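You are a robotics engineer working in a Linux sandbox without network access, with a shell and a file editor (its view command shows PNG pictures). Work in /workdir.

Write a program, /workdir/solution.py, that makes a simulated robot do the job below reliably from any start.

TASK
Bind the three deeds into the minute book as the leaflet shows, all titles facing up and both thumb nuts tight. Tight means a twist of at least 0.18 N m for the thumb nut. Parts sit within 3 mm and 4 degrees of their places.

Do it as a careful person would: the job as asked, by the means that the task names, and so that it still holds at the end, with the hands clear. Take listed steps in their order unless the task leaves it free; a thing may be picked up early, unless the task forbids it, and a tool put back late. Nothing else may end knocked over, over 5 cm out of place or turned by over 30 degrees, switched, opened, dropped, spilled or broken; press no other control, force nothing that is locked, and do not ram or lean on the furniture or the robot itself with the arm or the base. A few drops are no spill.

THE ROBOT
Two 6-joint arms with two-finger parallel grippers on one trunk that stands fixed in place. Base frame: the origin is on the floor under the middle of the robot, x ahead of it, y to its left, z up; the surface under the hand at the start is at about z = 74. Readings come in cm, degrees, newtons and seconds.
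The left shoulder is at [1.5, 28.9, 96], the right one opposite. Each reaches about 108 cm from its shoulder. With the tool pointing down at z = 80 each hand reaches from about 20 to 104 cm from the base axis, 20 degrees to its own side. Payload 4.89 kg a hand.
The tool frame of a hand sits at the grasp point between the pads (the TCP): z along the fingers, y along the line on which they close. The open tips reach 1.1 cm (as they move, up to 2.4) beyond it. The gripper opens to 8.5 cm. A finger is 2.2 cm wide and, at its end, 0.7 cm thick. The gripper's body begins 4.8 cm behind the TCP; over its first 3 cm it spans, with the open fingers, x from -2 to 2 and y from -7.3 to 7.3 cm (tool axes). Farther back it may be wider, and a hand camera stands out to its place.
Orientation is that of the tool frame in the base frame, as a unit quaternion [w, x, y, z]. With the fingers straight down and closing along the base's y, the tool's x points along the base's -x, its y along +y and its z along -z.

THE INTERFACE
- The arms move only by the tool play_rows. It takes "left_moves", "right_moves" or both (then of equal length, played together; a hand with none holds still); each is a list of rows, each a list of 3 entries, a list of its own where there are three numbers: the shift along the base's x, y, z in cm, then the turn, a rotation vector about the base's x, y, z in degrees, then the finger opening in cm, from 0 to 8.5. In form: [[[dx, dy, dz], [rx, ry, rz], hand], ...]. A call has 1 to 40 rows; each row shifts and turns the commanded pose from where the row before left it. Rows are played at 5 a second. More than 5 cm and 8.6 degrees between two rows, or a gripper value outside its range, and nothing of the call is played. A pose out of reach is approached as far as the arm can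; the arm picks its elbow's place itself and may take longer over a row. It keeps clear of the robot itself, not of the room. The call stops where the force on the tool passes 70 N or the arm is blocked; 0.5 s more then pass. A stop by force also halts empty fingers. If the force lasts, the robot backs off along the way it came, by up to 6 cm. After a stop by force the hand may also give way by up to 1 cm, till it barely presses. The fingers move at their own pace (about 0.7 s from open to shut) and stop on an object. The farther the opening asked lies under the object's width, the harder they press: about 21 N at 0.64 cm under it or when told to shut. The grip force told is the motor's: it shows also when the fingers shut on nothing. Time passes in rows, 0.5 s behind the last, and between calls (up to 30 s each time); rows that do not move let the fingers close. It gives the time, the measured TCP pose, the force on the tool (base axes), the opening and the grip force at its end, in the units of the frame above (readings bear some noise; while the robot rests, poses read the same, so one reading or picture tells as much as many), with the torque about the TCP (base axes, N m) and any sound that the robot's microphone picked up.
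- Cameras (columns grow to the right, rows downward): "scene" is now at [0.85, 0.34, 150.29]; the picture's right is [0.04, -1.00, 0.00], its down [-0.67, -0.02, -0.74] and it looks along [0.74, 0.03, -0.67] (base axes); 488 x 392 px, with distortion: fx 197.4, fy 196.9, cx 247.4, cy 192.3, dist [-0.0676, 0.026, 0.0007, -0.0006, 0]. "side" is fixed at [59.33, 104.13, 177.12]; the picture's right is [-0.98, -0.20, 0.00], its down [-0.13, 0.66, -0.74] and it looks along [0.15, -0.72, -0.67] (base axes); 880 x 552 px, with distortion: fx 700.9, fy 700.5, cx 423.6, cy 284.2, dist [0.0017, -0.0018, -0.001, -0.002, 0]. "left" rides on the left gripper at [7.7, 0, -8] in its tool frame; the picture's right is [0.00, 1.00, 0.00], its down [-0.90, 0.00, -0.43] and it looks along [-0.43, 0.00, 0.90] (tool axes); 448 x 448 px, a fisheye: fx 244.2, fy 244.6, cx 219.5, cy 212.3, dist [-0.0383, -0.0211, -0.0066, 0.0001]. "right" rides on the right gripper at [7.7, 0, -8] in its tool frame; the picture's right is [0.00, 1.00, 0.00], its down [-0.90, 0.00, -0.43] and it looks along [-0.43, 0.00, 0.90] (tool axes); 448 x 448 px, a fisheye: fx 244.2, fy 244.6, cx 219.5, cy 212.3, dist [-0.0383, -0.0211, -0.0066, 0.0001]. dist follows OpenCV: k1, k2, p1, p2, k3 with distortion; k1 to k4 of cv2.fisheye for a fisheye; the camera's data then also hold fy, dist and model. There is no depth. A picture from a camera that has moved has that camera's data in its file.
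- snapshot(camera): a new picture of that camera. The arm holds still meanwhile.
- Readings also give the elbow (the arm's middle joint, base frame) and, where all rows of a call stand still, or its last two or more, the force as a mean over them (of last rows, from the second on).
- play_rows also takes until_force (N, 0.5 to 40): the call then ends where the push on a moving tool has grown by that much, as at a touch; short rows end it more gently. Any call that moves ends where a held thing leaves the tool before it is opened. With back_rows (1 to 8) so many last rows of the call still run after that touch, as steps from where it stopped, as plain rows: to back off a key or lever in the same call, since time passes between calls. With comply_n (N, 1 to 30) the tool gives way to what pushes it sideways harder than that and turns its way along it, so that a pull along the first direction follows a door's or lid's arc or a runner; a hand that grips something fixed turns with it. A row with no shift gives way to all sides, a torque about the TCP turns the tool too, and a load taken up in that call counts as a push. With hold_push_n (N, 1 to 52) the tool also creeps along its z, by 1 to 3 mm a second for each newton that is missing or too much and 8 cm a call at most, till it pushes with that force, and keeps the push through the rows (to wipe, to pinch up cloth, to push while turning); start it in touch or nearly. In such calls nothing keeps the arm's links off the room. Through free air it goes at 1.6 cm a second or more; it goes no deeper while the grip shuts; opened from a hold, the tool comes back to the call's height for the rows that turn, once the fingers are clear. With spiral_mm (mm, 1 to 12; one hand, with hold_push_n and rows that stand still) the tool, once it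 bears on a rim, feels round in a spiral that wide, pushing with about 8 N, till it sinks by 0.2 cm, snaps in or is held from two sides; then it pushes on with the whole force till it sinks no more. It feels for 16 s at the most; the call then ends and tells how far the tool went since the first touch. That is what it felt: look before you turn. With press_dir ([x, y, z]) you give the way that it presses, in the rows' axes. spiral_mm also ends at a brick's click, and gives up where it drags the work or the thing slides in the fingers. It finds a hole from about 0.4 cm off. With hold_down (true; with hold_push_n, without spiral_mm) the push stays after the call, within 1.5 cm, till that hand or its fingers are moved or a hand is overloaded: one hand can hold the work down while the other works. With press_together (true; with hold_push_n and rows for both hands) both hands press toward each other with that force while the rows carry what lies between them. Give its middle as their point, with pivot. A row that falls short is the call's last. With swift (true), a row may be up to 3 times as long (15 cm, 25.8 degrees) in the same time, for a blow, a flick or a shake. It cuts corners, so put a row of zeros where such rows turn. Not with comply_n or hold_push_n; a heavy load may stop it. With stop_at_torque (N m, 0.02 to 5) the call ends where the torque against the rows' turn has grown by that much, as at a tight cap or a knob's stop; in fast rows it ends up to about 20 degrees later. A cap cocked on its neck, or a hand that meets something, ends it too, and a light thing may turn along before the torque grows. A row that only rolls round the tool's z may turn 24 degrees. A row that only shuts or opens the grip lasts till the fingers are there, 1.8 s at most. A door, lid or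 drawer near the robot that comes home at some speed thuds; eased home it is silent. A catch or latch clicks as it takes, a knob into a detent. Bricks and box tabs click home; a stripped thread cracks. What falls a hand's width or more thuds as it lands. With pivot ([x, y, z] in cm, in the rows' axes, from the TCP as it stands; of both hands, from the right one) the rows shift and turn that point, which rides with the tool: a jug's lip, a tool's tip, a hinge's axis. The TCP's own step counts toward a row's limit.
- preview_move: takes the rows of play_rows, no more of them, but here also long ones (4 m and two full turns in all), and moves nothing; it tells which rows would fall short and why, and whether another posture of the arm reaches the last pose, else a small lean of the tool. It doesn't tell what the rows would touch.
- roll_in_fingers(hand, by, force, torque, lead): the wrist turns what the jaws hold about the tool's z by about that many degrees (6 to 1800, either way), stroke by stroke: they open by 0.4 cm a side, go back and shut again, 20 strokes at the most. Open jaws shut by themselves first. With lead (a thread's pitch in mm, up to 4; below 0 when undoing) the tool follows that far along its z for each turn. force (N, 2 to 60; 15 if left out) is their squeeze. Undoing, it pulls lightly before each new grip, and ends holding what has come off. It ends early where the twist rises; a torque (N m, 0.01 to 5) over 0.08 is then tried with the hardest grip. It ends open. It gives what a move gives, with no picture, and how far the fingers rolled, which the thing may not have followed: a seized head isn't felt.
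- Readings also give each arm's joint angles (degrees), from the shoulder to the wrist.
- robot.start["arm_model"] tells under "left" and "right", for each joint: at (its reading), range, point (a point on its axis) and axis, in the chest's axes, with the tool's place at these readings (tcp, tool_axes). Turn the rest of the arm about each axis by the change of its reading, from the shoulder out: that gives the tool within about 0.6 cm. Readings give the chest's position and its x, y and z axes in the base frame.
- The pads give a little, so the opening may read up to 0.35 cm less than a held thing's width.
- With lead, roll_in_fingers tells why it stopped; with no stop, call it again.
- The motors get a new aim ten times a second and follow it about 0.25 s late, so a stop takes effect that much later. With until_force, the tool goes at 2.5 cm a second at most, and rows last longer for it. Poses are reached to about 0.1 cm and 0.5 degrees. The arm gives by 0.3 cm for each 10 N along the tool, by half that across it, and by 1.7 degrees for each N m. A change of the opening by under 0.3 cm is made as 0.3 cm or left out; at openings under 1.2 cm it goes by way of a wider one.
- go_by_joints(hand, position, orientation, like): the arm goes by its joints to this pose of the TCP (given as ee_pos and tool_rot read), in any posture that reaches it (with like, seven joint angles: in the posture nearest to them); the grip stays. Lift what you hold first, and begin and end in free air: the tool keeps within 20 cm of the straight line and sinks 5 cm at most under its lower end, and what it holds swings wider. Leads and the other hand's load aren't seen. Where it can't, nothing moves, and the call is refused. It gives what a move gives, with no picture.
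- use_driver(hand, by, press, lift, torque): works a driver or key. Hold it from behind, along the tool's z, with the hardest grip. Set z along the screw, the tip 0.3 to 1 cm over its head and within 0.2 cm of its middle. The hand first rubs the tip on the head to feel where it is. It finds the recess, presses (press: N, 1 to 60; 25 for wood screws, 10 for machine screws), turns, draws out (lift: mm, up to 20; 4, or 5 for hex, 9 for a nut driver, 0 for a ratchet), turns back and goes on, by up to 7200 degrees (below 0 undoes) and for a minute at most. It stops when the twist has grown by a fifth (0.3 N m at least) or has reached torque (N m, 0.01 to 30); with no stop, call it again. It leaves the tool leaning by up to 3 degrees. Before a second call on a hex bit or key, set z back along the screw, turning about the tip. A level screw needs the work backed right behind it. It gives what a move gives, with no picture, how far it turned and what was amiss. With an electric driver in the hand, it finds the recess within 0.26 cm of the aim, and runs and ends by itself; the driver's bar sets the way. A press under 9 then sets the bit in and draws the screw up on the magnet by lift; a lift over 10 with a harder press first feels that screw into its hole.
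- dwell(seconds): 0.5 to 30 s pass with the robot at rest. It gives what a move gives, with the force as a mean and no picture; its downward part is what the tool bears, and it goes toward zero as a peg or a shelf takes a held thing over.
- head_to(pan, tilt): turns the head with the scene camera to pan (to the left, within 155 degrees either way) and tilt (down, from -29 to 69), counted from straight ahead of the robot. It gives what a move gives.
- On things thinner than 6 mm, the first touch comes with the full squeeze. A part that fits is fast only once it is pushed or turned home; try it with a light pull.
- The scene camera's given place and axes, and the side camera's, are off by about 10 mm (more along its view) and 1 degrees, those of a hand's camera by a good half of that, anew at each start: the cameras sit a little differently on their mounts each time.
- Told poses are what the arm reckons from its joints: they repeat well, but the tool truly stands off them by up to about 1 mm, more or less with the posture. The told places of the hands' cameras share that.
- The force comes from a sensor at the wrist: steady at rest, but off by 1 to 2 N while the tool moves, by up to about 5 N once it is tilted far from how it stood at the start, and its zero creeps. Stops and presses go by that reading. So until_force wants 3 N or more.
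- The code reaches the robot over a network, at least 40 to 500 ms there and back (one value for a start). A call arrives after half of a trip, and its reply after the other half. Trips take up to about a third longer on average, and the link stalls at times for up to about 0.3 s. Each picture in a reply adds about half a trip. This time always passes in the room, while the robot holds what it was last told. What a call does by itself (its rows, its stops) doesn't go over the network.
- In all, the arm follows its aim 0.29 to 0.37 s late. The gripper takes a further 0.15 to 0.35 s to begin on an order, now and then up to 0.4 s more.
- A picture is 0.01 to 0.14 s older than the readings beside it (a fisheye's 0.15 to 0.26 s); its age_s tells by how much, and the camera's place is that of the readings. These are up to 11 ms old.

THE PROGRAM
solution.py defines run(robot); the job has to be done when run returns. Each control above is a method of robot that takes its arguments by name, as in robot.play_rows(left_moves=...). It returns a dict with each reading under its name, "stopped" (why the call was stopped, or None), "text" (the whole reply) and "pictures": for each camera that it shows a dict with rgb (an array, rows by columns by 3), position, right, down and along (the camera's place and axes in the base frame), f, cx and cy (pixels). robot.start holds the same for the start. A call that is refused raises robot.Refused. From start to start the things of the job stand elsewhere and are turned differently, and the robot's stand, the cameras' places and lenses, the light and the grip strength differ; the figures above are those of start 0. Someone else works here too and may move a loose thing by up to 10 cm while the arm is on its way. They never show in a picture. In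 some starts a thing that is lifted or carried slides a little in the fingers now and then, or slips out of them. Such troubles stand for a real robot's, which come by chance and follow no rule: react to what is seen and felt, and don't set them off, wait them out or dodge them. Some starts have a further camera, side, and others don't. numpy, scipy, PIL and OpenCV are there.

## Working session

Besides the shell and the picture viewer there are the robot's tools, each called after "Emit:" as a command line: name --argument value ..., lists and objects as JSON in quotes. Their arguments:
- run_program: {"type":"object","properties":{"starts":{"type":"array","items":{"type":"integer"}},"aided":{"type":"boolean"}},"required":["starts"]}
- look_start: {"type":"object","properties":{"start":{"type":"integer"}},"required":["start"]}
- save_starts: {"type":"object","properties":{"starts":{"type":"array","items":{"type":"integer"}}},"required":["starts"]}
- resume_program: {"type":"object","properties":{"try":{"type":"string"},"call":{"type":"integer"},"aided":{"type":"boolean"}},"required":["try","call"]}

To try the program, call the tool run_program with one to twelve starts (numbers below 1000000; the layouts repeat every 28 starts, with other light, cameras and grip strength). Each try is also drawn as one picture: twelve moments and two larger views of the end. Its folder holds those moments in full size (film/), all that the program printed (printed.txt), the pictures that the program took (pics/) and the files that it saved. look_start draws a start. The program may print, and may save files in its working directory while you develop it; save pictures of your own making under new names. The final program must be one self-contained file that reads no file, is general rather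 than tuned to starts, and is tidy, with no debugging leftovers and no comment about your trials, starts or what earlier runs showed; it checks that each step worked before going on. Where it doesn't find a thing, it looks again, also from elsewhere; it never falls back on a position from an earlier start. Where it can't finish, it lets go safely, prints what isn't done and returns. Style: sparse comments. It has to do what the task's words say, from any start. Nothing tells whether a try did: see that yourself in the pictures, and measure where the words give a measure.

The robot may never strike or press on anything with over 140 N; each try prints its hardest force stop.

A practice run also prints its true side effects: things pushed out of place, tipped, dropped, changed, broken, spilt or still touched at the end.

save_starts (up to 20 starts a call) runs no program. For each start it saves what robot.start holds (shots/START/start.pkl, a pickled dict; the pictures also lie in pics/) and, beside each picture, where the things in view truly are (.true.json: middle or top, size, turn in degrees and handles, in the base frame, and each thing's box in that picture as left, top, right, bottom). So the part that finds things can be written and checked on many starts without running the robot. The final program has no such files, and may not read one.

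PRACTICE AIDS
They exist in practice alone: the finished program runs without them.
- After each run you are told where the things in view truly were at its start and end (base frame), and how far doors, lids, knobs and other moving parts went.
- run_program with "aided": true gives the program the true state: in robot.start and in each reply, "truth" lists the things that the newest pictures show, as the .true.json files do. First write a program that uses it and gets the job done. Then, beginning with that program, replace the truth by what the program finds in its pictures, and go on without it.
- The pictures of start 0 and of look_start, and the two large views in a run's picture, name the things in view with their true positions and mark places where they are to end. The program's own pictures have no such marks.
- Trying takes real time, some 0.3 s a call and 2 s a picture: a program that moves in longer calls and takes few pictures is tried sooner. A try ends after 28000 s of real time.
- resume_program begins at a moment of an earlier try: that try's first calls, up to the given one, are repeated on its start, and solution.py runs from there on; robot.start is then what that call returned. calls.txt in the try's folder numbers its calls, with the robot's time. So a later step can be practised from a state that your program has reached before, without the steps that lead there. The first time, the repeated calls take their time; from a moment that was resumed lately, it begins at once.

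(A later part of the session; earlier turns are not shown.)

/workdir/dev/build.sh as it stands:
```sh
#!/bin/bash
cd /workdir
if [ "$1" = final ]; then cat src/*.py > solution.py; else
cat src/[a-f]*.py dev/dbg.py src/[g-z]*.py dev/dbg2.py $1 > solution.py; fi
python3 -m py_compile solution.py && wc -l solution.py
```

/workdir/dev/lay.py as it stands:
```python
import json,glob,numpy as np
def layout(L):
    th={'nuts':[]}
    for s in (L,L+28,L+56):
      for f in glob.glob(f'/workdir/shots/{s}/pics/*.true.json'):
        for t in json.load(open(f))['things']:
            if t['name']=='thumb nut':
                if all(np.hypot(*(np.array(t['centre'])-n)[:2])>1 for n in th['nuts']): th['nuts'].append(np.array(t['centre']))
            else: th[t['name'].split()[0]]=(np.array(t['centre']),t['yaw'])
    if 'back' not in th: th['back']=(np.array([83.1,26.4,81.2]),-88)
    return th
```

```bash
cd /workdir && cat src/g_job.py
```

```text
class Binder:
    def __init__(self, robot):
        self.arms = self.left, self.right = Arm(robot, 'left'), Arm(robot, 'right')
        self.book = self.yaw = self.B = self.overview = None
        self.racks, self.misses, self.used, self.barred = {}, [], [], False

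    def place(self, x, y, z):
        """A point given in the book's axes: x toward the posts, y to the left."""
        return at(self.book + self.B @ [x, y, 0], z)

    def other(self, arm):
        return self.left if arm is self.right else self.right

    def look_over(self, y):
        self.right.park()
        self.left.rise(104)
        self.left.sweep(np.array([62, y, 124.]), leaning(0, 15), gap=8.5)
        return self.left.look()

    def survey(self):
        """Finds the book, and calibrates both hand cameras on its back board."""
        for y in (18, 0, 35, -15):
            view = self.look_over(y)
            board = find_board(view, [84, y], 30, range(-30, 31, 2))
            if board.score > .3:
                break
        else:
            raise Trouble('the book was not found')
        for arm in self.arms:
            self.other(arm).park()
            views = []
            for tilt, roll, distance in ((10, 0, 36), (25, 80, 36), (25, -80, 36), (35, -150, 30)):
                T = leaning(arm.bearing(board.point), tilt, roll * arm.side)
                P = board.point - T @ (distance * EYE_AXES @ [0, -.21, .98] + EYE)
                arm.sweep(*arm.within_reach(at(P, max(P[2], 103)), T, spare=2), gap=8.5)
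                views.append(arm.look())
            fitted, mount = fit_board(views, board, fixed=arm is self.right)
            if fitted.score < .45:
                raise Trouble('the back board was not seen well enough')
            board = fitted if arm is self.left else Found(*((a + b) / 2 for a, b in zip(board, fitted)))
            arm.calibrate(mount, find_cast(view if arm is self.left else views[0], board.point))
        self.right.park()
        self.book, self.yaw, self.B = board.point, board.yaw, rot(z=board.yaw)

    # The deeds and the cover

    def locate(self, plate):
        """The arm on the plate's side, and the plate as that hand's camera sees it from close by."""
        for y in (None, 0, 14, -14):
            if y is not None:
                self.overview = self.look_over(self.book[1] + y)
            if self.overview is None:
                continue
            found, arm = max(((find_plate(self.overview, plate, self.place(0, -36 * arm.side, 0), 22, arm.side), arm)
                              for arm in self.arms), key=lambda pair: pair[0].score)
            for _ in range(3):
                if found.score < .45:
                    break
                self.other(arm).park()
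                arm.rise(104)
                R, before = rot(z=found.yaw), found.point
                arm.sweep(*arm.vantage(before + R @ [-8, 0, 0], before + R @ [-12, 9 * arm.side, 21], found.yaw, found.yaw), gap=3)
                found = find_plate(arm.look(), plate, before, 14, arm.side)
                if found.score > .55 and norm(found.point - before) < 4:
                    return arm, found
        raise Trouble(f'the {plate.name} was not found')

    def plan_plate(self, arm, plate, centre, yaw):
        """The grip on the top edge that best suits both the rack and the book.

        Gives the reach to spare, the grip's pose, the tool's axes over the book and the holes in the tool frame.
        """
        plans = []
        for lean in sorted(range(-20, 31), key=abs):
            T = leaning(yaw, lean)
            P = centre + T[:, 2]
            level = self.B @ rot(y=4) @ rot(z=-arm.side * lean) @ rot(y=-90) @ rot(z=-90 * arm.side) @ DOWN
            holes = (at(centre, plate.holes) - P) @ T - SAG * UP @ level
            spare = min(arm.spare(self.place(9.3, 0, z) - level @ holes, level, -1) for z in (82.2, 84.3))
            plans.append((min(spare, arm.spare(P, T) + .3, 3), P, T, level, holes))
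        return max(plans, key=lambda plan: plan[0])

    def grip_plate(self, arm, plate, P, T, yaw):
        back = toward(yaw)
        arm.sweep(*arm.within_reach(P + 9 * UP, T, back, .3), gap=3)
        arm.travel(arm.within_reach(P + 4.5 * UP, T, back, .3))
        if arm.touch(P) > .3 or abs(arm.grip(0) - plate.thick + .1) > .35:
            arm.grip(3)
            raise Trouble(f'the {plate.name} was missed')

    def draw_nearer(self, arm, plate, found):
        """Slides a plate along its slot where no one grip reaches both the rack and the book."""
        back = toward(found.yaw)
        for by in np.arange(0, 6, .5):
            if self.plan_plate(arm, plate, found.point - by * back, found.yaw)[0] > 1:
                break
        if by:
            T = max((leaning(found.yaw, lean) for lean in range(0, 31, 3)), key=lambda T: min(2, arm.spare(found.point + T[:, 2], T)))
            P = found.point + T[:, 2]
            self.grip_plate(arm, plate, P, T, found.yaw)
            arm.move((P + .3 * UP, T), (P + .3 * UP - by * back, T), (P - by * back, T), step=.3)
            arm.grip(3)
            arm.rise(104)
        return found._replace(point=found.point - by * back)

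    def watching(self, eye):
        """A pose for the free hand that looks down on the posts from behind the held plate."""
        poses = []
        for azimuth in range(-45, 46, 5):
            for tilt in range(25, 46, 5):
                for roll in (155, 165, 175, -175, -165):
                    T = leaning(azimuth, tilt, roll)
                    for back in range(14):
                        P = self.place(9.3, 0, POST_TOP + 20) - back * toward(azimuth) - T @ EYE
                        joints, spare, height = eye.solve(P, T)
                        if spare > 1.5:
                            if height > 105 and 0 < joints[6] < 170:
                                poses.append((back + .02 * (abs(azimuth) + tilt - abs(roll)), P, T, azimuth))
                            break
        if not poses:
            raise Trouble('the posts cannot be watched')
        _, P, T, azimuth = min(poses, key=lambda pose: pose[0])
        return (at(P - 8 * toward(azimuth), 108), T), (P, T)

    def align(self, arm, eye, holes, thick):
        """Brings the held part's holes over the posts, as the eye's camera sees them."""
        posts = self.place(9.3, 0, POST_TOP + HOVER + thick)
        for attempt in range(6):
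            view, (P, T) = eye.look(), arm.measured()
            centre = at(posts, (P + T @ holes)[2] + thick / 2)
            seen = find_holes(view, centre, self.B, 2.2)
            seen = find_holes(view, centre, self.B, 4.5) if seen is None else seen
            if seen is None:
                return False
            middle, askew = seen.mean(0), heading((seen[1] - seen[0]) @ self.B) - 90
            if attempt and abs(askew) < .4 and norm((middle - posts)[:2]) < .08:
                break
            R = rot(z=-askew if abs(askew) > .4 else 0)
            if not arm.move((posts + R @ (arm.P - middle), R @ arm.T), step=1):
                return False
        return True

    def thread(self, arm, eye, holes, thick, strain, limit):
        """Lowers the held part over both posts; it is blocked where strain has grown by the limit."""
        for aside in (.6, -.6, 1.2, -1.2):
            aligned = self.align(arm, eye, holes, thick)
            above, free = arm.P + .3 * UP, strain()
            if aligned and arm.feel_down((.8, .4, .35, .35), lambda: strain() - free > limit):
                return
            if arm.read('finger_gap') < .2:
                break
            arm.move((at(arm.P, above[2]), arm.T), (above + self.B @ [-.5, aside, 0], arm.T), step=.5)
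        raise Trouble('the holes did not go onto the posts')

    def lay(self, plate):
        arm, found = self.locate(plate)
        self.racks.setdefault(arm.name, {}).setdefault(plate.name, found)
        found, eye = self.draw_nearer(arm, plate, found), self.other(arm)
        _, P, T, level, holes = self.plan_plate(arm, plate, found.point, found.yaw)
        approach, watch = self.watching(eye)
        self.grip_plate(arm, plate, P, T, found.yaw)
        arm.travel(*(arm.within_reach(P + z * UP, T, toward(found.yaw), .3) for z in (1.5, 4, 7, 12, 17, 22, 26)))
        arm.crossed = True
        P = self.place(9.3, 0, POST_TOP + 1) - level @ holes
        behind, laid = P + self.B @ [-6, 0, 1], False
        try:
            arm.travel(*arm.crossing())
            arm.travel((behind + 19 * UP, level), (behind, level), step=3, turn=6)
            eye.sweep(*approach, gap=8.5)
            eye.travel(watch)
            arm.travel((P, level), step=2)
            self.thread(arm, eye, holes, plate.thick, lambda: -arm.read('torque') @ self.B[:, 1], .25)
            arm.grip(plate.thick + .6)
            arm.shift(self.B @ [-4.5, 0, 0], step=.5)
        except Trouble as trouble:
            print(f'{trouble}; letting go')
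            self.let_go(arm)
        if norm(eye.P - watch[0]) < 1:
            laid = self.shows(eye.look(), plate)
            eye.travel(approach)
        eye.park()
        arm.park()
        if not laid:
            raise Trouble(f'the {plate.name} does not lie on the book')

    def shows(self, view, plate):
        """Whether the plate tops the stack, with both posts through it."""
        def colour(y, z, half):
            return view.flat(self.place(9.3, y, z), self.B, half, .05, likeness(view, plate))

        return colour(0, COVER, (.6, 12)).mean() > .5 and all(colour(y, POST_TOP - .3, (.4, .4)).min() < .5 for y in (-4, 4))

    def let_go(self, arm):
        """Sets down whatever the hand still holds, and opens it."""
        if arm.gap == 0:
            if arm.grip(0) > .2:
                arm.touch(arm.within_reach(at(arm.P, TABLE + 2), arm.T, spare=0)[0], force=4)
            arm.grip(float(arm.read('finger_gap')) + 1.2)
            if arm.crossed:
                arm.shift(-5 * arm.T[:, 2], step=.5)

    # The clamp bar and the nuts

    def furniture(self):
        """The plinth, the stack, the posts, the leaflet's ground and the racks."""
        blocks = [Block(self.book - .3 * UP, self.yaw, 23.9, 32.6), Block(at(self.book, COVER), self.yaw, 22.2, 30.9),
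                  Block(self.place(9.3, 0, POST_TOP + 1), self.yaw, 2.5, 10.5), Block(self.place(38, 0, 101), self.yaw, 40, 70)]
        for plates in self.racks.values():
            centre, yaw = np.mean([p.point for p in plates.values()], 0), np.mean([p.yaw for p in plates.values()])
            blocks.append(Block(at(centre, 80), yaw, 24.5, 15.4))
        return blocks

    def spot(self, view, part, centre, reach, avoid=()):
        """A loose part on the surface at centre's height, the table or the cover."""
        def allowed(points):
            x, y = np.moveaxis((points - self.book) @ self.B[:, :2], -1, 0)
            if centre[2] == COVER:
                free = (x > -11) & (np.abs(y) < 15.3) & ((x < 7.6) | (part is BAR) & (x < 11))
            else:
                free = (x > -30) & (x < 14) & np.all([block.beside(points) > .5 for block in self.furniture()], 0)
            return free & np.all([norm((points - point)[..., :2]) > 2 for point in avoid], 0)

        return (find_nut if part is NUT else find_bar)(view, centre, reach, allowed)

    def look_down(self, arm, eye, target, twist=None, gap=8.5):
        self.other(arm).park()
        arm.rise(CARRY + 2.5)
        arm.sweep(*arm.vantage(target, eye, self.yaw if twist is None else twist), gap=gap)
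        return arm.look()

    def scan(self, part, surface):
        """Looks for a part from one place after another; gives it and the other parts round it, as blocks."""
        if surface == COVER:
            places, reach = [(self.left, -9, 0, 112)], 16
        else:
            places, reach = [(self.left, -17, 20, 122), (self.right, -17, -20, 122), (self.left, -8, 40, 118),
                             (self.right, -8, -40, 118), (self.left, -24, 0, 110)], 32
        for arm, x, y, z in places:
            centre = self.place(0 if surface == COVER else -8, y, surface)
            view = self.look_down(arm, self.place(x, y, z), centre)
            found = self.spot(view, part, centre, reach, self.misses)
            if found:
                near = [(kind, self.spot(view, kind, found.point, 12, [found.point])) for kind in {NUT, BAR} - {part} | {NUT}]
                return found, [Block(seen.point + kind.height * UP, seen.yaw, kind.length, kind.width) for kind, seen in near if seen]
        self.misses = []
        return None, []

    def look_closer(self, arm, part, found, twist):
        view = self.look_down(arm, at(found.point, 98), found.point, twist, part.width + 1)
        seen = self.spot(view, part, found.point, 2)
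        if not seen:
            self.misses.append(found.point)
            raise Trouble(f'the {part.name} is not where it was seen')
        return seen._replace(yaw=found.yaw + (seen.yaw - found.yaw + 90) % 180 - 90)

    def take(self, arm, part, P, T):
        arm.sweep(*arm.within_reach(at(P, CARRY + 2.5), T, spare=.3), gap=part.width + 1)
        arm.travel((at(P, max(P[2] + 1.5, CARRY)), T))
        arm.settle(.1)
        short = arm.touch(P)
        if 0 < short < .4:
            arm.shift(.15 * UP)
        if short >= .4 or abs(arm.grip(0) - part.width + .05) > .3:
            arm.grip(part.width + 1)
            raise Trouble(f'the {part.name} was missed')
        grip = arm.measured()[0]
        arm.rise(CARRY + 2.5)
        return grip

    def plan_fetch(self, arms, part, found, blocks):
        """How far a part has to be dragged clear, then the best arm, grip and set-down to bring it onto the cover."""
        if part is BAR:
            twists, ends, spots = (found.yaw, found.yaw + 180), (self.yaw + 90, self.yaw - 90), [(-4, 0)]
        else:
            twists = ends = range(0, 360, 15)
            spots = [spot for spot in ((-1.5, -11), (-7, -11), (-1.5, 11), (-7, 11)) if spot not in self.used]
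        furniture, gap, plans = self.furniture(), part.width + 1, []
        for by in (0, .5, 1, 1.5, 2, 3, 4, 6, 9, 12, 16, 20):
            for arm in arms:
                point, tried = found.point + self.B @ [-by, 0, part.low], set()
                for cost, twist, lean, P, T in grasps(arm, point, gap, twists, furniture + blocks, rolls=part.rolls, shifts=part.shifts):
                    for spot in spots if lean not in tried else ():
                        for more, _, _, Q, U in grasps(arm, self.place(*spot, COVER + part.low), gap, ends, furniture[2:], [lean])[:1]:
                            plans.append((cost + more / 2, by, arm, twist, (P, T), (Q, U), spot))
                    tried.add(lean)
            if plans:
                return min(plans, key=lambda plan: plan[0])[1:]
        self.misses.append(found.point)
        raise Trouble(f'the {part.name} cannot be reached')

    def drag(self, arm, part, found, by):
        """Draws a part toward the robot under the shut fingertips."""
        top, way = found.point + part.height * UP, -by * self.B[:, 0]
        poses = grasps(arm, top, 0, self.yaw + np.array([0, 90, -90]), self.furniture())
        if not poses:
            raise Trouble(f'the {part.name} cannot be dragged clear')
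        P, T = poses[0][3:]
        arm.sweep(at(P, CARRY + 2.5), T, gap=.1)
        arm.travel((at(P, CARRY), T))
        if 0 < arm.touch(P - .5 * UP, force=4) < .9:
            arm.move((arm.P - .1 * UP, T), (arm.P - .1 * UP + way, T), step=.4)
        arm.rise(CARRY + 2.5)
        return found._replace(point=found.point + way)

    def fetch(self, part, found=None, blocks=()):
        """Brings a part onto the cover, where the left hand can grip it at the slant that the posts need."""
        if not found:
            found, blocks = self.scan(part, TABLE)
        if not found:
            raise Trouble(f'no {part.name} was found')
        _, arm, twist, *_ = self.plan_fetch(self.arms, part, found, list(blocks))
        for _ in range(4):
            found = self.look_closer(arm, part, found, twist)
            by, _, twist, grip, (P, T), spot = self.plan_fetch([arm], part, found, list(blocks))
            if not by:
                break
            found = self.drag(arm, part, found, by + .5)
        else:
            raise Trouble(f'the {part.name} did not come clear')
        self.take(arm, part, *grip)
        arm.sweep(at(P, CARRY + 2.5), T)
        arm.travel((P + UP, T))
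        arm.touch(P - .3 * UP, force=4, step=.25)
        arm.grip(part.width + 1.2)
        arm.rise(CARRY + 2.5)
        self.used.append(spot)

    def gather(self):
        """Lays the small parts ready; whatever is still missing is looked for again at its turn."""
        for part in (NUT, NUT, BAR):
            with suppress(Trouble):
                self.attempt(self.fetch, part, tries=3)

    def staged(self, part):
        """A part lying on the cover; one is fetched if there is none."""
        for _ in range(2):
            found, blocks = self.scan(part, COVER)
            if not found:
                self.used = []
                self.fetch(part)
            elif part is BAR and abs((found.yaw - self.yaw) % 180 - 90) > 20:
                self.fetch(part, found, blocks)
            else:
                return found
        raise Trouble(f'the {part.name} did not stay on the cover')

    def thread_bar(self):
        arm, posts = self.left, self.place(9.3, 0, POST_TOP + HOVER + BAR.low)
        slants = [(self.B @ rot(y=-roll) @ leaning(-90, lean, 180), lean) for roll in range(15) for lean in (45, 40, 50, 55)]
        T, lean = max(slants, key=lambda slant: min(.7, arm.spare(pinch(posts, slant[0], 2), slant[0])))
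        found = self.look_closer(arm, BAR, self.staged(BAR), self.yaw + 90)
        U = leaning((found.yaw - self.yaw) % 180 + self.yaw - 180, lean, 180)
        holes = (found.point + .5 * UP - self.take(arm, BAR, pinch(found.point + BAR.low * UP, U, 2), U)) @ U
        P = self.place(9.3, 0, POST_TOP + 1.2) - T @ holes
        arm.sweep(at(P - 4 * self.B[:, 0], CARRY + 2.5), T)
        try:
            arm.travel((P - 2 * self.B[:, 0], T), (P, T), step=2)
            self.thread(arm, arm, holes, BAR.height, lambda: arm.give()[2], .2)
        except Trouble:
            arm.travel((P - 12 * self.B[:, 0], T))
            raise
        arm.grip(3.2)
        arm.rise(CARRY + 2.5)

    def fit_bar(self):
        """Threads the bar and presses it home with the fingertips; its height shows that the stack lies flat."""
        if not self.barred:
            self.thread_bar()
        arm, top, self.barred = self.left, self.place(9.3, 0, BAR_TOP), True
        T = leaning(arm.bearing(top), 35)
        P = pinch(top, T, 0)
        arm.sweep(P + 4 * UP, T, gap=.1)
        short = arm.touch(P - .6 * UP, force=4, step=.25)
        drops, self.barred = [.35] * int((short - .6) / .35), short > 0
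        home = self.barred and arm.feel_down(drops, lambda: arm.give()[2] > .2)
        arm.rise(CARRY + 2.5)
        if not home:
            raise Trouble('the clamp bar is not home')

    def start_nut(self, post, azimuth):
        """Takes a nut from the cover and starts it on the post's thread; gives the post's place as felt."""
        arm, T = self.left, leaning(azimuth + 20, 35)
        found = self.look_closer(arm, NUT, self.staged(NUT), azimuth + 20)
        held = self.take(arm, NUT, pinch(found.point + NUT.low * UP, T, 2.5), T) - found.point
        arm.sweep(at(post + held, CARRY + 2), T)
        for _ in range(3):
            arm.travel((post + held + UP, T))
            arm.touch(post + held - .1 * UP, force=4, step=.25)
            if arm.read('finger_gap') < 2:
                break
            arm.move((arm.P, T), (arm.P, T), hold_push_n=6, spiral_mm=7, press_dir=[0, 0, -1])
            arm.P, arm.T = arm.measured()
            axis = at(arm.P - held, POST_TOP)
            arm.shift(-.25 * UP)
            arm.swivel(axis, azimuth - 30)
            seated = arm.measured()[0]
            axis = at(axis + seated - arm.P, POST_TOP)
            arm.move((seated + .35 * UP, arm.T))
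            if arm.give()[2] < -.25:
                arm.move((seated, arm.T))
                arm.grip(3.3)
                return axis
        arm.travel((self.place(2, 0, CARRY + 1), T))
        raise Trouble('the thumb nut did not catch the thread')

    def spin(self, axis, azimuth, cycles):
        """Runs the nut down by rubbing the open pads along it, each in turn."""
        T, R = leaning(azimuth, 35), rot(z=azimuth)
        centre = pinch(at(axis, BAR_TOP + .25), T, 2.5) - .1 * R[:, 0]
        orbit = [(centre + R @ [1.15 * np.cos(t), .7 * np.clip(1.6 * np.sin(t), -1, 1), 0], T) for t in np.arange(8) * np.pi / 4]
        self.left.swivel(axis, azimuth)
        self.left.move((centre, T), *orbit * cycles, orbit[0], (centre, T))

    def stroke(self, axis, azimuth):
        """Grips and turns the nut; gives the post's place, bettered by how the hand gave way, and the twist felt."""
        def yielded():
            return arm.T[:, 1] * (arm.give() @ arm.T[:, 1])

        arm, T = self.left, leaning(azimuth + 40, 35)
        arm.swivel(axis, azimuth + 40, gap=3.3)
        arm.move((pinch(at(axis, BAR_TOP + .25), T, 2.5), T))
        if abs(arm.grip(0) - NUT.width) > .3:
            raise Trouble('the thumb nut is not on its post')
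        axis = axis + yielded()
        arm.shift(yielded())
        arm.swivel(axis, azimuth - 40, step=4, stop_at_torque=MOST_TWIST)
        axis, twist, stalled = axis + yielded(), arm.read('torque')[2], 'torque' in str(arm.reply['stopped'])
        arm.grip(3.3)
        return axis, MOST_TWIST if stalled else twist - arm.read('torque')[2]

    def wring(self, axis, azimuth):
        """The last twists, with the fingers shutting on the move, which tightens beyond a weak grip's slip."""
        arm, T = self.left, leaning(azimuth + 40, 35)
        for _ in range(6):
            arm.swivel(axis, azimuth + 40, gap=6.5)
            arm.move((pinch(at(axis, BAR_TOP + .25), T, 2.5), T))
            arm.swivel(axis, azimuth - 40, step=8.1, turn=8.4, gap=0, stop_at_torque=MOST_TWIST)
            strong = arm.read('grip_force') > 28
            arm.grip(3.3)
            if strong:
                break

    def screw(self, y):
        arm, post = self.left, self.place(9.3, y, POST_TOP)
        axis, azimuth, cycles, firm = post, arm.bearing(post), 25, 0
        if find_nut(self.look_down(arm, self.place(-9, 0, 112), at(self.book, COVER)), at(post, 83), .6):
            T = leaning(azimuth, 35)
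            arm.sweep(pinch(post + 3 * UP, T, 2.5), T, gap=3.5)
            arm.touch(pinch(post, T, 2.5))
        else:
            axis = self.start_nut(post, azimuth)
        for _ in range(16):
            axis, twist = self.stroke(axis, azimuth)
            firm = firm + 1 if twist > .07 else 0
            if firm == 2 + (cycles > 4):
                self.wring(axis, azimuth)
                arm.rise(CARRY + 2.5)
                return
            if not firm:
                self.spin(axis, azimuth, cycles)
                cycles = 4
        raise Trouble('the thumb nut did not come tight')

    def attempt(self, step, *arguments, tries=4):
        """Does a step, and starts it anew after a mishap."""
        for left in range(tries)[::-1]:
            try:
                return step(*arguments)
            except (Trouble, self.left.robot.Refused) as trouble:
                print(f'{trouble}; ' + ('trying again' if left else 'no more tries'))
                for arm in self.arms:
                    with suppress(Trouble):
                        self.let_go(arm)
                        arm.park()
        raise Trouble

    def withdraw(self):
        for arm in self.arms:
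            arm.park()


def run(robot):
    job = Binder(robot)
    steps = [('find the book', job.survey), *((f'lay the {plate.name}', job.lay, plate) for plate in PLATES),
             ('gather the small parts', job.gather), ('fit the clamp bar', job.fit_bar),
             ('tighten the right nut', job.screw, -4), ('tighten the left nut', job.screw, 4), ('clear the hands', job.withdraw)]
    for i, (_, *step) in enumerate(steps):
        try:
            job.attempt(*step)
        except Trouble:
            print('Not done:', ', '.join(name for name, *_ in steps[i:]))
            return
    print('The deeds are bound and both nuts are tight.')
```

```bash
cd /workdir && cat dev/dbg.py dev/dbg2.py; (time python3 dev/fake.py) 2>&1 | tail -45
```

```text
import pickle as _pk, time as _time, traceback as _tb
np.set_printoptions(precision=2, suppress=True, linewidth=220)
_N=[0];TRUTH={};VERB=[True];NUTS=[]
_print=print;_LOG=open('log.txt','w')
def log(*a,**k):
    k.pop('flush',0);_print(*a,file=_LOG,flush=True,**k)
def print(*a,**k):
    _print(*a,**k);log('SAY',*a,**k)
def _truth(r):
    for t in r.get('truth') or []: TRUTH[t['name']]=t
    n=[t for t in r.get('truth') or [] if t['name']=='thumb nut']
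    if n: NUTS[:]=n
_move=Arm.move
_SKIP=('left_','right_','time','chest','head','left joints','right joints','stops so')
def _mv(s,*way,**kw):
    ok=_move(s,*way,**kw);r=s.reply;h=s.name
    _truth(r)
    P,T=s.measured()
    log('  t=%.0f'%r['time'],h[0],P,'dP',P-s.P,'dR',turn_of(T@s.T.T).round(1),'F',r[h+'_contact_force'],'M',r[h+'_torque'],'g',r[h+'_finger_gap'],r[h+'_grip_force'],*(['NOTOK q',np.round(r[h+'_joint angles']).astype(int)] if not ok else []),
          *[l for l in r['text'].split('\n') if not l.startswith(_SKIP)])
    return ok
Arm.move=_mv
def _look(s,name=''):
    r=s.robot.snapshot(camera=s.name);p=r['pictures'][s.name]
    _truth(r)
    n='v%03d%s'%(_N[0],name);_N[0]+=1
    _pk.dump({'pic':p,'mount':s.mount,'cast':s.cast,'P':s.P,'T':s.T,'hand':s.name,'truth':r.get('truth')},open(n+'.pkl','wb'))
    cv2.imwrite(n+'.png',p['rgb'][:,:,::-1]);log('LOOK',n,s.name,'|',*['%s %s y%.1f t%.1f z%s;'%(t['name'],t['centre'],t['yaw'],t['tilt'],t.get('foot_top_z')) for t in r.get('truth') or [] if t['name'].split()[0] in('thumb','clamp','back','yellow','green','blue','red')]);return View(p,s.mount,s.cast)
Arm.look=_look
def _log(f):
    def g(*a,**k):
        t=_time.process_time();r=f(*a,**k);log('FIND',f.__name__,*[x.name for x in a if isinstance(x,(Plate,Part))],str(r).replace('\n',' ').replace('np.float64','').replace('array',''),'%.1fs'%(_time.process_time()-t));return r
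    return g
find_plate,find_nut,find_bar,find_holes,fit_board,find_cast=map(_log,(find_plate,find_nut,find_bar,find_holes,fit_board,find_cast))
def side(robot,name):
    r=robot.snapshot(camera='side');cv2.imwrite(name+'.png',r['pictures']['side']['rgb'][:,:,::-1])
    return r.get('truth')




def _step(f):
    def g(s,*a,**k):
        log('STEP',f.__name__,*[x.name if hasattr(x,'name') else x for x in a if not isinstance(x,(list,np.ndarray,Found)) and not callable(x)],'t=%.0f'%max(x.reply['time'] for x in s.arms),flush=True)
        r=f(s,*a,**k)
        _pk.dump({'job':{k:v for k,v in s.__dict__.items() if k in('book','yaw','B')},'racks':{k:{n:tuple(p) for n,p in v.items()} for k,v in s.racks.items()},'cal':[(x.mount,x.cast) for x in s.arms]},open('state.pkl','wb'))
        return r
    return g
for _n in ('survey','lay','draw_nearer','fetch','fit_bar','screw','start_nut','spin','take','thread','thread_bar','wring'):
    if hasattr(Binder,_n): setattr(Binder,_n,_step(getattr(Binder,_n)))

_stroke=Binder.stroke;_wring=Binder.wring
def _nutyaw(s,axis):
    if 'truth' not in s.left.robot.start: return None
    for c in('side','scene'):
        try: r=s.left.robot.snapshot(camera=c)
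        except s.left.robot.Refused: continue
        n=[t for t in r.get('truth') or [] if t['name']=='thumb nut' and norm(np.array(t['centre'])-axis)<2]
        if n: return n[0]['yaw'],n[0]['centre']
def _st(s,axis,az):
    r=_stroke(s,axis,az);log('STROKE',r[0],round(r[1],2),_nutyaw(s,axis));return r
def _wr(s,axis,az):
    _wring(s,axis,az);log('WRUNG',_nutyaw(s,axis))
Binder.stroke=_st;Binder.wring=_wr
The deeds are bound and both nuts are tight.
t 639 calls 289 pics 43 []
== layout 15 2 nuts
 DRAG clamp bar left 2.0;The deeds are bound and both nuts are tight.
t 666 calls 297 pics 45 []
== layout 16 2 nuts
The deeds are bound and both nuts are tight.
t 639 calls 289 pics 43 []
== layout 17 2 nuts
 DRAG clamp bar left 3.5;The deeds are bound and both nuts are tight.
t 650 calls 293 pics 43 []
== layout 18 2 nuts
The deeds are bound and both nuts are tight.
t 658 calls 295 pics 43 []
== layout 19 2 nuts
 DRAG clamp bar left 1.0;The deeds are bound and both nuts are tight.
t 659 calls 293 pics 44 []
== layout 20 2 nuts
The deeds are bound and both nuts are tight.
t 645 calls 289 pics 43 []
== layout 21 2 nuts
The deeds are bound and both nuts are tight.
t 647 calls 291 pics 43 []
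== layout 22 2 nuts
 DRAG clamp bar left 2.0;The deeds are bound and both nuts are tight.
t 645 calls 291 pics 43 []
== layout 23 2 nuts
The deeds are bound and both nuts are tight.
t 651 calls 292 pics 44 []
== layout 24 2 nuts
The deeds are bound and both nuts are tight.
t 642 calls 290 pics 43 []
== layout 25 2 nuts
The deeds are bound and both nuts are tight.
t 643 calls 289 pics 43 []
== layout 26 2 nuts
 DRAG clamp bar right 1.0;The deeds are bound and both nuts are tight.
t 655 calls 293 pics 43 []
== layout 27 2 nuts
 DRAG clamp bar left 2.0;The deeds are bound and both nuts are tight.
t 655 calls 293 pics 43 []

real	1m46.654s
user	1m46.698s
sys	0m0.106s
```

```bash
cd /workdir && dev/build.sh
```

```text
1099 solution.py
```

Emit:
run_program --starts '[113,117,120,130,139,128,116,118,121,123,124,125]' --aided true

```text
start 113: the program ran to its end; ended at 796 s after 368 calls; force stops 0; side effects: none; picture: runs/032_start113/film.png
truly, at the start (base frame, cm): yellow punched deed middle [83.1, -16.9, 85.5], turned -3.0 degrees; green punched deed middle [81.1, 47.9, 85.5], turned -172.0 degrees; blue punched deed middle [83.5, -7.9, 85.5], turned -3.0 degrees; red book cover middle [79.8, 56.9, 86.0], turned -172.0 degrees; clamp bar middle [66.1, 20.5, 74.5], turned 109.0 degrees; thumb nut middle [71.5, 39.9, 74.8], turned 42.0 degrees; thumb nut middle [91.0, 1.9, 74.8], turned 10.0 degrees; deed holder middle [83.3, -12.4, 77.0], turned -93.0 degrees; back board middle [83.2, 19.9, 81.2], turned -89.0 degrees
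truly, at the end (base frame, cm): yellow punched deed middle [83.2, 19.8, 79.7], turned -90.0 degrees; green punched deed middle [83.2, 19.9, 80.3], turned -90.0 degrees; blue punched deed middle [83.3, 19.9, 80.9], turned -90.0 degrees; red book cover middle [83.3, 19.8, 81.4], turned -90.0 degrees; clamp bar middle [92.5, 19.9, 82.1], turned 90.0 degrees; thumb nut middle [92.4, 23.9, 83.4], turned -79.0 degrees; thumb nut middle [92.4, 15.9, 83.4], turned -11.0 degrees; deed holder middle [80.5, 52.4, 77.0], turned -82.0 degrees
the thumb nut cannot be reached; trying again
The deeds are bound and both nuts are tight.

start 117: the program ran to its end; ended at 730 s after 356 calls; force stops 0; side effects: none; picture: runs/032_start117/film.png
truly, at the start (base frame, cm): yellow punched deed middle [89.1, -13.3, 85.5], turned 3.0 degrees; green punched deed middle [86.1, 51.2, 85.5], turned 173.0 degrees; blue punched deed middle [88.6, -4.3, 85.5], turned 3.0 degrees; red book cover middle [87.3, 60.2, 86.0], turned 173.0 degrees; clamp bar middle [72.2, 26.6, 74.5], turned -60.0 degrees; thumb nut middle [67.3, 50.2, 74.8], turned -144.0 degrees
truly, at the end (base frame, cm): yellow punched deed middle [88.9, 24.1, 79.7], turned -86.0 degrees; green punched deed middle [88.9, 24.2, 80.3], turned -86.0 degrees; blue punched deed middle [89.0, 24.2, 80.9], turned -86.0 degrees; red book cover middle [89.0, 24.1, 81.4], turned -86.0 degrees; clamp bar middle [98.1, 24.7, 82.1], turned -86.0 degrees; thumb nut middle [97.9, 28.7, 83.4], turned 164.0 degrees; thumb nut middle [98.4, 20.7, 83.4], turned 97.0 degrees
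The deeds are bound and both nuts are tight.

start 120: the program ran to its end; ended at 861 s after 366 calls; force stops 0; side effects: none; picture: runs/032_start120/film.png
truly, at the start (base frame, cm): yellow punched deed middle [86.4, -8.4, 85.5], turned 4.0 degrees; green punched deed middle [80.1, 55.3, 85.5], turned -161.0 degrees; blue punched deed middle [85.8, 0.6, 85.5], turned 4.0 degrees; red book cover middle [77.2, 63.9, 86.0], turned -161.0 degrees; clamp bar middle [61.4, 23.4, 74.5], turned -76.0 degrees; thumb nut middle [61.0, 50.8, 74.8], turned 14.0 degrees; thumb nut middle [67.9, -0.7, 74.8], turned -16.0 degrees; back board middle [79.0, 29.4, 81.2], turned -87.0 degrees; deed holder middle [86.1, -3.9, 77.0], turned -86.0 degrees
truly, at the end (base frame, cm): yellow punched deed middle [79.2, 29.5, 79.7], turned -87.0 degrees; green punched deed middle [79.2, 29.5, 80.3], turned -87.0 degrees; blue punched deed middle [79.1, 29.4, 80.9], turned -87.0 degrees; red book cover middle [79.2, 29.4, 81.4], turned -87.0 degrees; clamp bar middle [88.2, 30.0, 82.1], turned -87.0 degrees; thumb nut middle [88.5, 25.9, 83.4], turned -16.0 degrees; thumb nut middle [88.1, 33.9, 83.4], turned -6.0 degrees; deed holder middle [78.6, 59.7, 77.0], turned -70.0 degrees
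The deeds are bound and both nuts are tight.

start 130: the program ran to its end; ended at 973 s after 397 calls; force stops 0; side effects: none; picture: runs/032_start130/film.png
truly, at the start (base frame, cm): yellow punched deed middle [86.8, -14.4, 85.5], turned -11.0 degrees; green punched deed middle [83.0, 55.0, 85.5], turned 172.0 degrees; blue punched deed middle [88.6, -5.5, 85.5], turned -11.0 degrees; red book cover middle [84.3, 63.9, 86.0], turned 172.0 degrees; clamp bar middle [71.2, 12.8, 74.5], turned -112.0 degrees; thumb nut middle [93.2, 46.0, 74.8], turned -63.0 degrees; thumb nut middle [85.0, 3.6, 74.8], turned 84.0 degrees; back board middle [86.9, 25.0, 81.2], turned -87.0 degrees; deed holder middle [87.7, -10.0, 77.0], turned -101.0 degrees; deed holder middle [83.6, 59.5, 77.0], turned -98.0 degrees
truly, at the end (base frame, cm): yellow punched deed middle [86.8, 25.0, 79.7], turned -87.0 degrees; green punched deed middle [86.9, 24.9, 80.3], turned -88.0 degrees; blue punched deed middle [86.9, 25.0, 80.9], turned -87.0 degrees; red book cover middle [86.9, 24.9, 81.4], turned -88.0 degrees; clamp bar middle [96.1, 25.3, 82.1], turned -88.0 degrees; thumb nut middle [96.3, 21.4, 83.4], turned 179.0 degrees
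the thumb nut cannot be reached; trying again
the left arm did not get through; trying again
no thumb nut was found; no more tries
the left arm did not get through; trying again
no thumb nut was found; trying again
no thumb nut was found; trying again
no thumb nut was found; trying again
no thumb nut was found; no more tries
Not done: tighten the left nut, clear the hands

start 139: the program ran to its end; ended at 855 s after 401 calls; force stops 1, the hardest at 70 N; side effects: none; picture: runs/032_start139/film.png
truly, at the start (base frame, cm): yellow punched deed middle [93.6, -24.4, 85.5], turned 13.0 degrees; green punched deed middle [83.3, 37.3, 85.5], turned -168.0 degrees; blue punched deed middle [91.5, -15.6, 85.5], turned 13.0 degrees; red book cover middle [81.3, 46.0, 86.0], turned -168.0 degrees; clamp bar middle [71.6, 12.5, 74.5], turned -89.0 degrees; thumb nut middle [67.3, 12.1, 74.8], turned -91.0 degrees; thumb nut middle [67.3, 3.2, 74.8], turned -59.0 degrees; deed holder middle [82.3, 41.6, 77.0], turned -78.0 degrees; back board middle [86.7, 14.2, 81.2], turned -89.0 degrees
truly, at the end (base frame, cm): yellow punched deed middle [86.7, 14.2, 79.7], turned -90.0 degrees; green punched deed middle [86.8, 14.2, 80.3], turned -89.0 degrees; blue punched deed middle [86.8, 14.2, 80.9], turned -89.0 degrees; red book cover middle [86.8, 14.2, 81.4], turned -89.0 degrees; clamp bar middle [95.9, 14.4, 82.1], turned -89.0 degrees; thumb nut middle [95.9, 10.4, 83.4], turned -79.0 degrees; thumb nut middle [95.8, 18.4, 83.4], turned -70.0 degrees
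The deeds are bound and both nuts are tight.

start 128: the program ran to its end; ended at 844 s after 393 calls; force stops 0; side effects: none; picture: runs/032_start128/film.png
truly, at the start (base frame, cm): yellow punched deed middle [88.0, -20.3, 85.5], turned 20.0 degrees; green punched deed middle [93.6, 44.3, 85.5], turned 167.0 degrees; blue punched deed middle [84.9, -11.8, 85.5], turned 20.0 degrees; red book cover middle [95.5, 53.1, 86.0], turned 167.0 degrees; clamp bar middle [72.7, 13.8, 74.5], turned -101.0 degrees; thumb nut middle [75.5, 34.7, 74.8], turned 161.0 degrees; thumb nut middle [70.0, 2.4, 74.8], turned -180.0 degrees; deed holder middle [86.5, -16.1, 77.0], turned -70.0 degrees
truly, at the end (base frame, cm): yellow punched deed middle [89.5, 17.1, 79.7], turned -94.0 degrees; green punched deed middle [89.5, 17.1, 80.3], turned -94.0 degrees; blue punched deed middle [89.5, 17.2, 80.9], turned -94.0 degrees; red book cover middle [89.4, 17.2, 81.4], turned -94.0 degrees; clamp bar middle [98.6, 16.6, 82.1], turned -93.0 degrees; thumb nut middle [98.3, 12.5, 83.4], turned 141.0 degrees; thumb nut middle [99.0, 20.5, 83.4], turned 128.0 degrees
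the right arm did not get through; trying again
The deeds are bound and both nuts are tight.

start 116: the program ran to its end; ended at 897 s after 406 calls; force stops 0; side effects: none; picture: runs/032_start116/film.png
truly, at the start (base frame, cm): yellow punched deed middle [75.1, -31.4, 85.5], turned -10.0 degrees; green punched deed middle [91.4, 35.1, 85.5], turned -174.0 degrees; blue punched deed middle [76.7, -22.6, 85.5], turned -10.0 degrees; red book cover middle [90.6, 44.0, 86.0], turned -174.0 degrees; clamp bar middle [64.6, 4.0, 74.5], turned -103.0 degrees; thumb nut middle [72.3, 27.5, 74.8], turned -111.0 degrees; thumb nut middle [66.8, -12.1, 74.8], turned 152.0 degrees; deed holder middle [75.9, -27.0, 77.0], turned -100.0 degrees; back board middle [81.3, 6.1, 81.2], turned -95.0 degrees
truly, at the end (base frame, cm): yellow punched deed middle [81.3, 6.1, 79.7], turned -96.0 degrees; green punched deed middle [81.3, 6.2, 80.3], turned -96.0 degrees; blue punched deed middle [81.3, 6.1, 80.9], turned -96.0 degrees; red book cover middle [81.4, 6.2, 81.4], turned -96.0 degrees; clamp bar middle [90.4, 5.3, 82.1], turned -96.0 degrees; thumb nut middle [90.9, 9.2, 83.4], turned -112.0 degrees; thumb nut middle [90.1, 1.2, 83.4], turned 98.0 degrees
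the left arm did not get through; trying again
the thumb nut cannot be reached; trying again
the left arm did not get through; trying again
The deeds are bound and both nuts are tight.

start 118: the program ran to its end; ended at 737 s after 344 calls; force stops 0; side effects: none; picture: runs/032_start118/film.png
truly, at the start (base frame, cm): yellow punched deed middle [79.1, -22.2, 85.5], turned 5.0 degrees; green punched deed middle [83.7, 38.3, 85.5], turned 178.0 degrees; blue punched deed middle [78.3, -13.3, 85.5], turned 5.0 degrees; red book cover middle [84.0, 47.3, 86.0], turned 178.0 degrees; clamp bar middle [67.1, 13.8, 74.5], turned 74.0 degrees; thumb nut middle [70.7, 31.2, 74.8], turned 92.0 degrees; thumb nut middle [83.5, -5.2, 74.8], turned -78.0 degrees; deed holder middle [78.7, -17.8, 77.0], turned -85.0 degrees
truly, at the end (base frame, cm): yellow punched deed middle [85.3, 16.3, 79.7], turned -95.0 degrees; green punched deed middle [85.3, 16.3, 80.3], turned -95.0 degrees; blue punched deed middle [85.3, 16.3, 80.9], turned -95.0 degrees; red book cover middle [85.3, 16.3, 81.4], turned -95.0 degrees; clamp bar middle [94.4, 15.5, 82.1], turned 85.0 degrees; thumb nut middle [94.1, 11.6, 83.4], turned 75.0 degrees; thumb nut middle [94.7, 19.6, 83.4], turned 174.0 degrees
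The deeds are bound and both nuts are tight.

start 121: the program ran to its end; ended at 836 s after 372 calls; force stops 0; side effects: none; picture: runs/032_start121/film.png
truly, at the start (base frame, cm): yellow punched deed middle [77.5, -14.2, 85.5], turned -16.0 degrees; green punched deed middle [91.5, 54.7, 85.5], turned 165.0 degrees; blue punched deed middle [80.0, -5.6, 85.5], turned -16.0 degrees; red book cover middle [93.9, 63.4, 86.0], turned 165.0 degrees; clamp bar middle [68.5, 19.9, 74.5], turned 95.0 degrees; thumb nut middle [66.7, 6.6, 74.8], turned 17.0 degrees; thumb nut middle [88.6, 4.4, 74.8], turned 20.0 degrees; deed holder middle [78.8, -9.9, 77.0], turned -106.0 degrees
truly, at the end (base frame, cm): yellow punched deed middle [84.0, 25.1, 79.7], turned -91.0 degrees; green punched deed middle [84.0, 25.1, 80.3], turned -91.0 degrees; blue punched deed middle [83.9, 25.0, 80.9], turned -90.0 degrees; red book cover middle [83.9, 25.0, 81.4], turned -91.0 degrees; clamp bar middle [93.1, 25.0, 82.1], turned 89.0 degrees; thumb nut middle [93.1, 21.0, 83.4], turned 3.0 degrees; thumb nut middle [93.2, 29.0, 83.4], turned 76.0 degrees
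The deeds are bound and both nuts are tight.

start 123: the program ran to its end; ended at 1110 s after 466 calls; force stops 0; side effects: none; picture: runs/032_start123/film.png
truly, at the start (base frame, cm): yellow punched deed middle [85.4, -25.3, 85.5], turned 7.0 degrees; green punched deed middle [90.5, 40.6, 85.5], turned 172.0 degrees; blue punched deed middle [84.2, -16.3, 85.5], turned 7.0 degrees; red book cover middle [91.8, 49.5, 86.0], turned 172.0 degrees; clamp bar middle [71.1, 17.0, 74.5], turned -92.0 degrees; thumb nut middle [83.5, 33.9, 74.8], turned 72.0 degrees; thumb nut middle [75.5, -7.3, 74.8], turned 3.0 degrees
truly, at the end (base frame, cm): yellow punched deed middle [87.2, 13.0, 79.7], turned -94.0 degrees; green punched deed middle [87.2, 13.0, 80.3], turned -94.0 degrees; blue punched deed middle [87.3, 13.0, 80.9], turned -94.0 degrees; red book cover middle [87.3, 13.0, 81.4], turned -94.0 degrees; clamp bar middle [96.3, 12.4, 82.1], turned -94.0 degrees; thumb nut middle [96.2, 8.5, 83.4], turned -32.0 degrees; thumb nut middle [96.7, 16.5, 83.4], turned -61.0 degrees
the left arm did not get through; trying again
the thumb nut cannot be reached; trying again
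the left arm did not get through; trying again
The deeds are bound and both nuts are tight.

start 124: the program ran to its end; ended at 781 s after 383 calls; force stops 0; side effects: none; picture: runs/032_start124/film.png
truly, at the start (base frame, cm): yellow punched deed middle [73.9, -33.2, 85.5], turned -14.0 degrees; green punched deed middle [85.5, 30.0, 85.5], turned 171.0 degrees; blue punched deed middle [76.1, -24.4, 85.5], turned -14.0 degrees; red book cover middle [86.9, 38.9, 86.0], turned 171.0 degrees; clamp bar middle [67.4, 8.2, 74.5], turned 78.0 degrees; thumb nut middle [69.3, 25.8, 74.8], turned 93.0 degrees; thumb nut middle [66.5, -4.3, 74.8], turned 148.0 degrees; deed holder middle [75.0, -28.8, 77.0], turned -104.0 degrees; back board middle [84.2, 1.9, 81.2], turned -97.0 degrees
truly, at the end (base frame, cm): yellow punched deed middle [84.3, 1.8, 79.7], turned -97.0 degrees; green punched deed middle [84.3, 1.8, 80.3], turned -97.0 degrees; red book cover middle [84.3, 1.8, 81.4], turned -97.0 degrees; clamp bar middle [93.4, 0.7, 82.1], turned 82.0 degrees; thumb nut middle [93.9, 4.7, 83.4], turned 42.0 degrees; thumb nut middle [92.9, -3.3, 83.4], turned 159.0 degrees
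the clamp bar was missed; trying again
The deeds are bound and both nuts are tight.

start 125: the program ran to its end; ended at 812 s after 401 calls; force stops 0; side effects: none; picture: runs/032_start125/film.png
truly, at the start (base frame, cm): yellow punched deed middle [79.2, -12.7, 85.5], turned -16.0 degrees; green punched deed middle [80.2, 53.7, 85.5], turned 161.0 degrees; blue punched deed middle [81.6, -4.0, 85.5], turned -16.0 degrees; red book cover middle [83.2, 62.2, 86.0], turned 161.0 degrees; clamp bar middle [66.5, 24.4, 74.5], turned -87.0 degrees; thumb nut middle [73.7, 43.8, 74.8], turned 101.0 degrees; thumb nut middle [63.3, 9.5, 74.8], turned 43.0 degrees; deed holder middle [80.4, -8.4, 77.0], turned -106.0 degrees; back board middle [82.2, 23.6, 81.2], turned -92.0 degrees
truly, at the end (base frame, cm): yellow punched deed middle [82.2, 23.6, 79.7], turned -92.0 degrees; green punched deed middle [82.3, 23.6, 80.3], turned -92.0 degrees; blue punched deed middle [82.3, 23.7, 80.9], turned -92.0 degrees; red book cover middle [82.3, 23.6, 81.4], turned -92.0 degrees; clamp bar middle [91.4, 23.2, 82.1], turned -92.0 degrees; thumb nut middle [91.3, 19.2, 83.4], turned -23.0 degrees; thumb nut middle [77.0, -0.1, 76.2], turned -34.0 degrees
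the left arm did not get through; trying again
the left arm did not get through; trying again
the left arm did not get through; trying again
the thumb nut cannot be reached; trying again
the thumb nut is not where it was seen; trying again
the thumb nut is not where it was seen; trying again
the thumb nut is not where it was seen; no more tries
Not done: tighten the left nut, clear the hands
```

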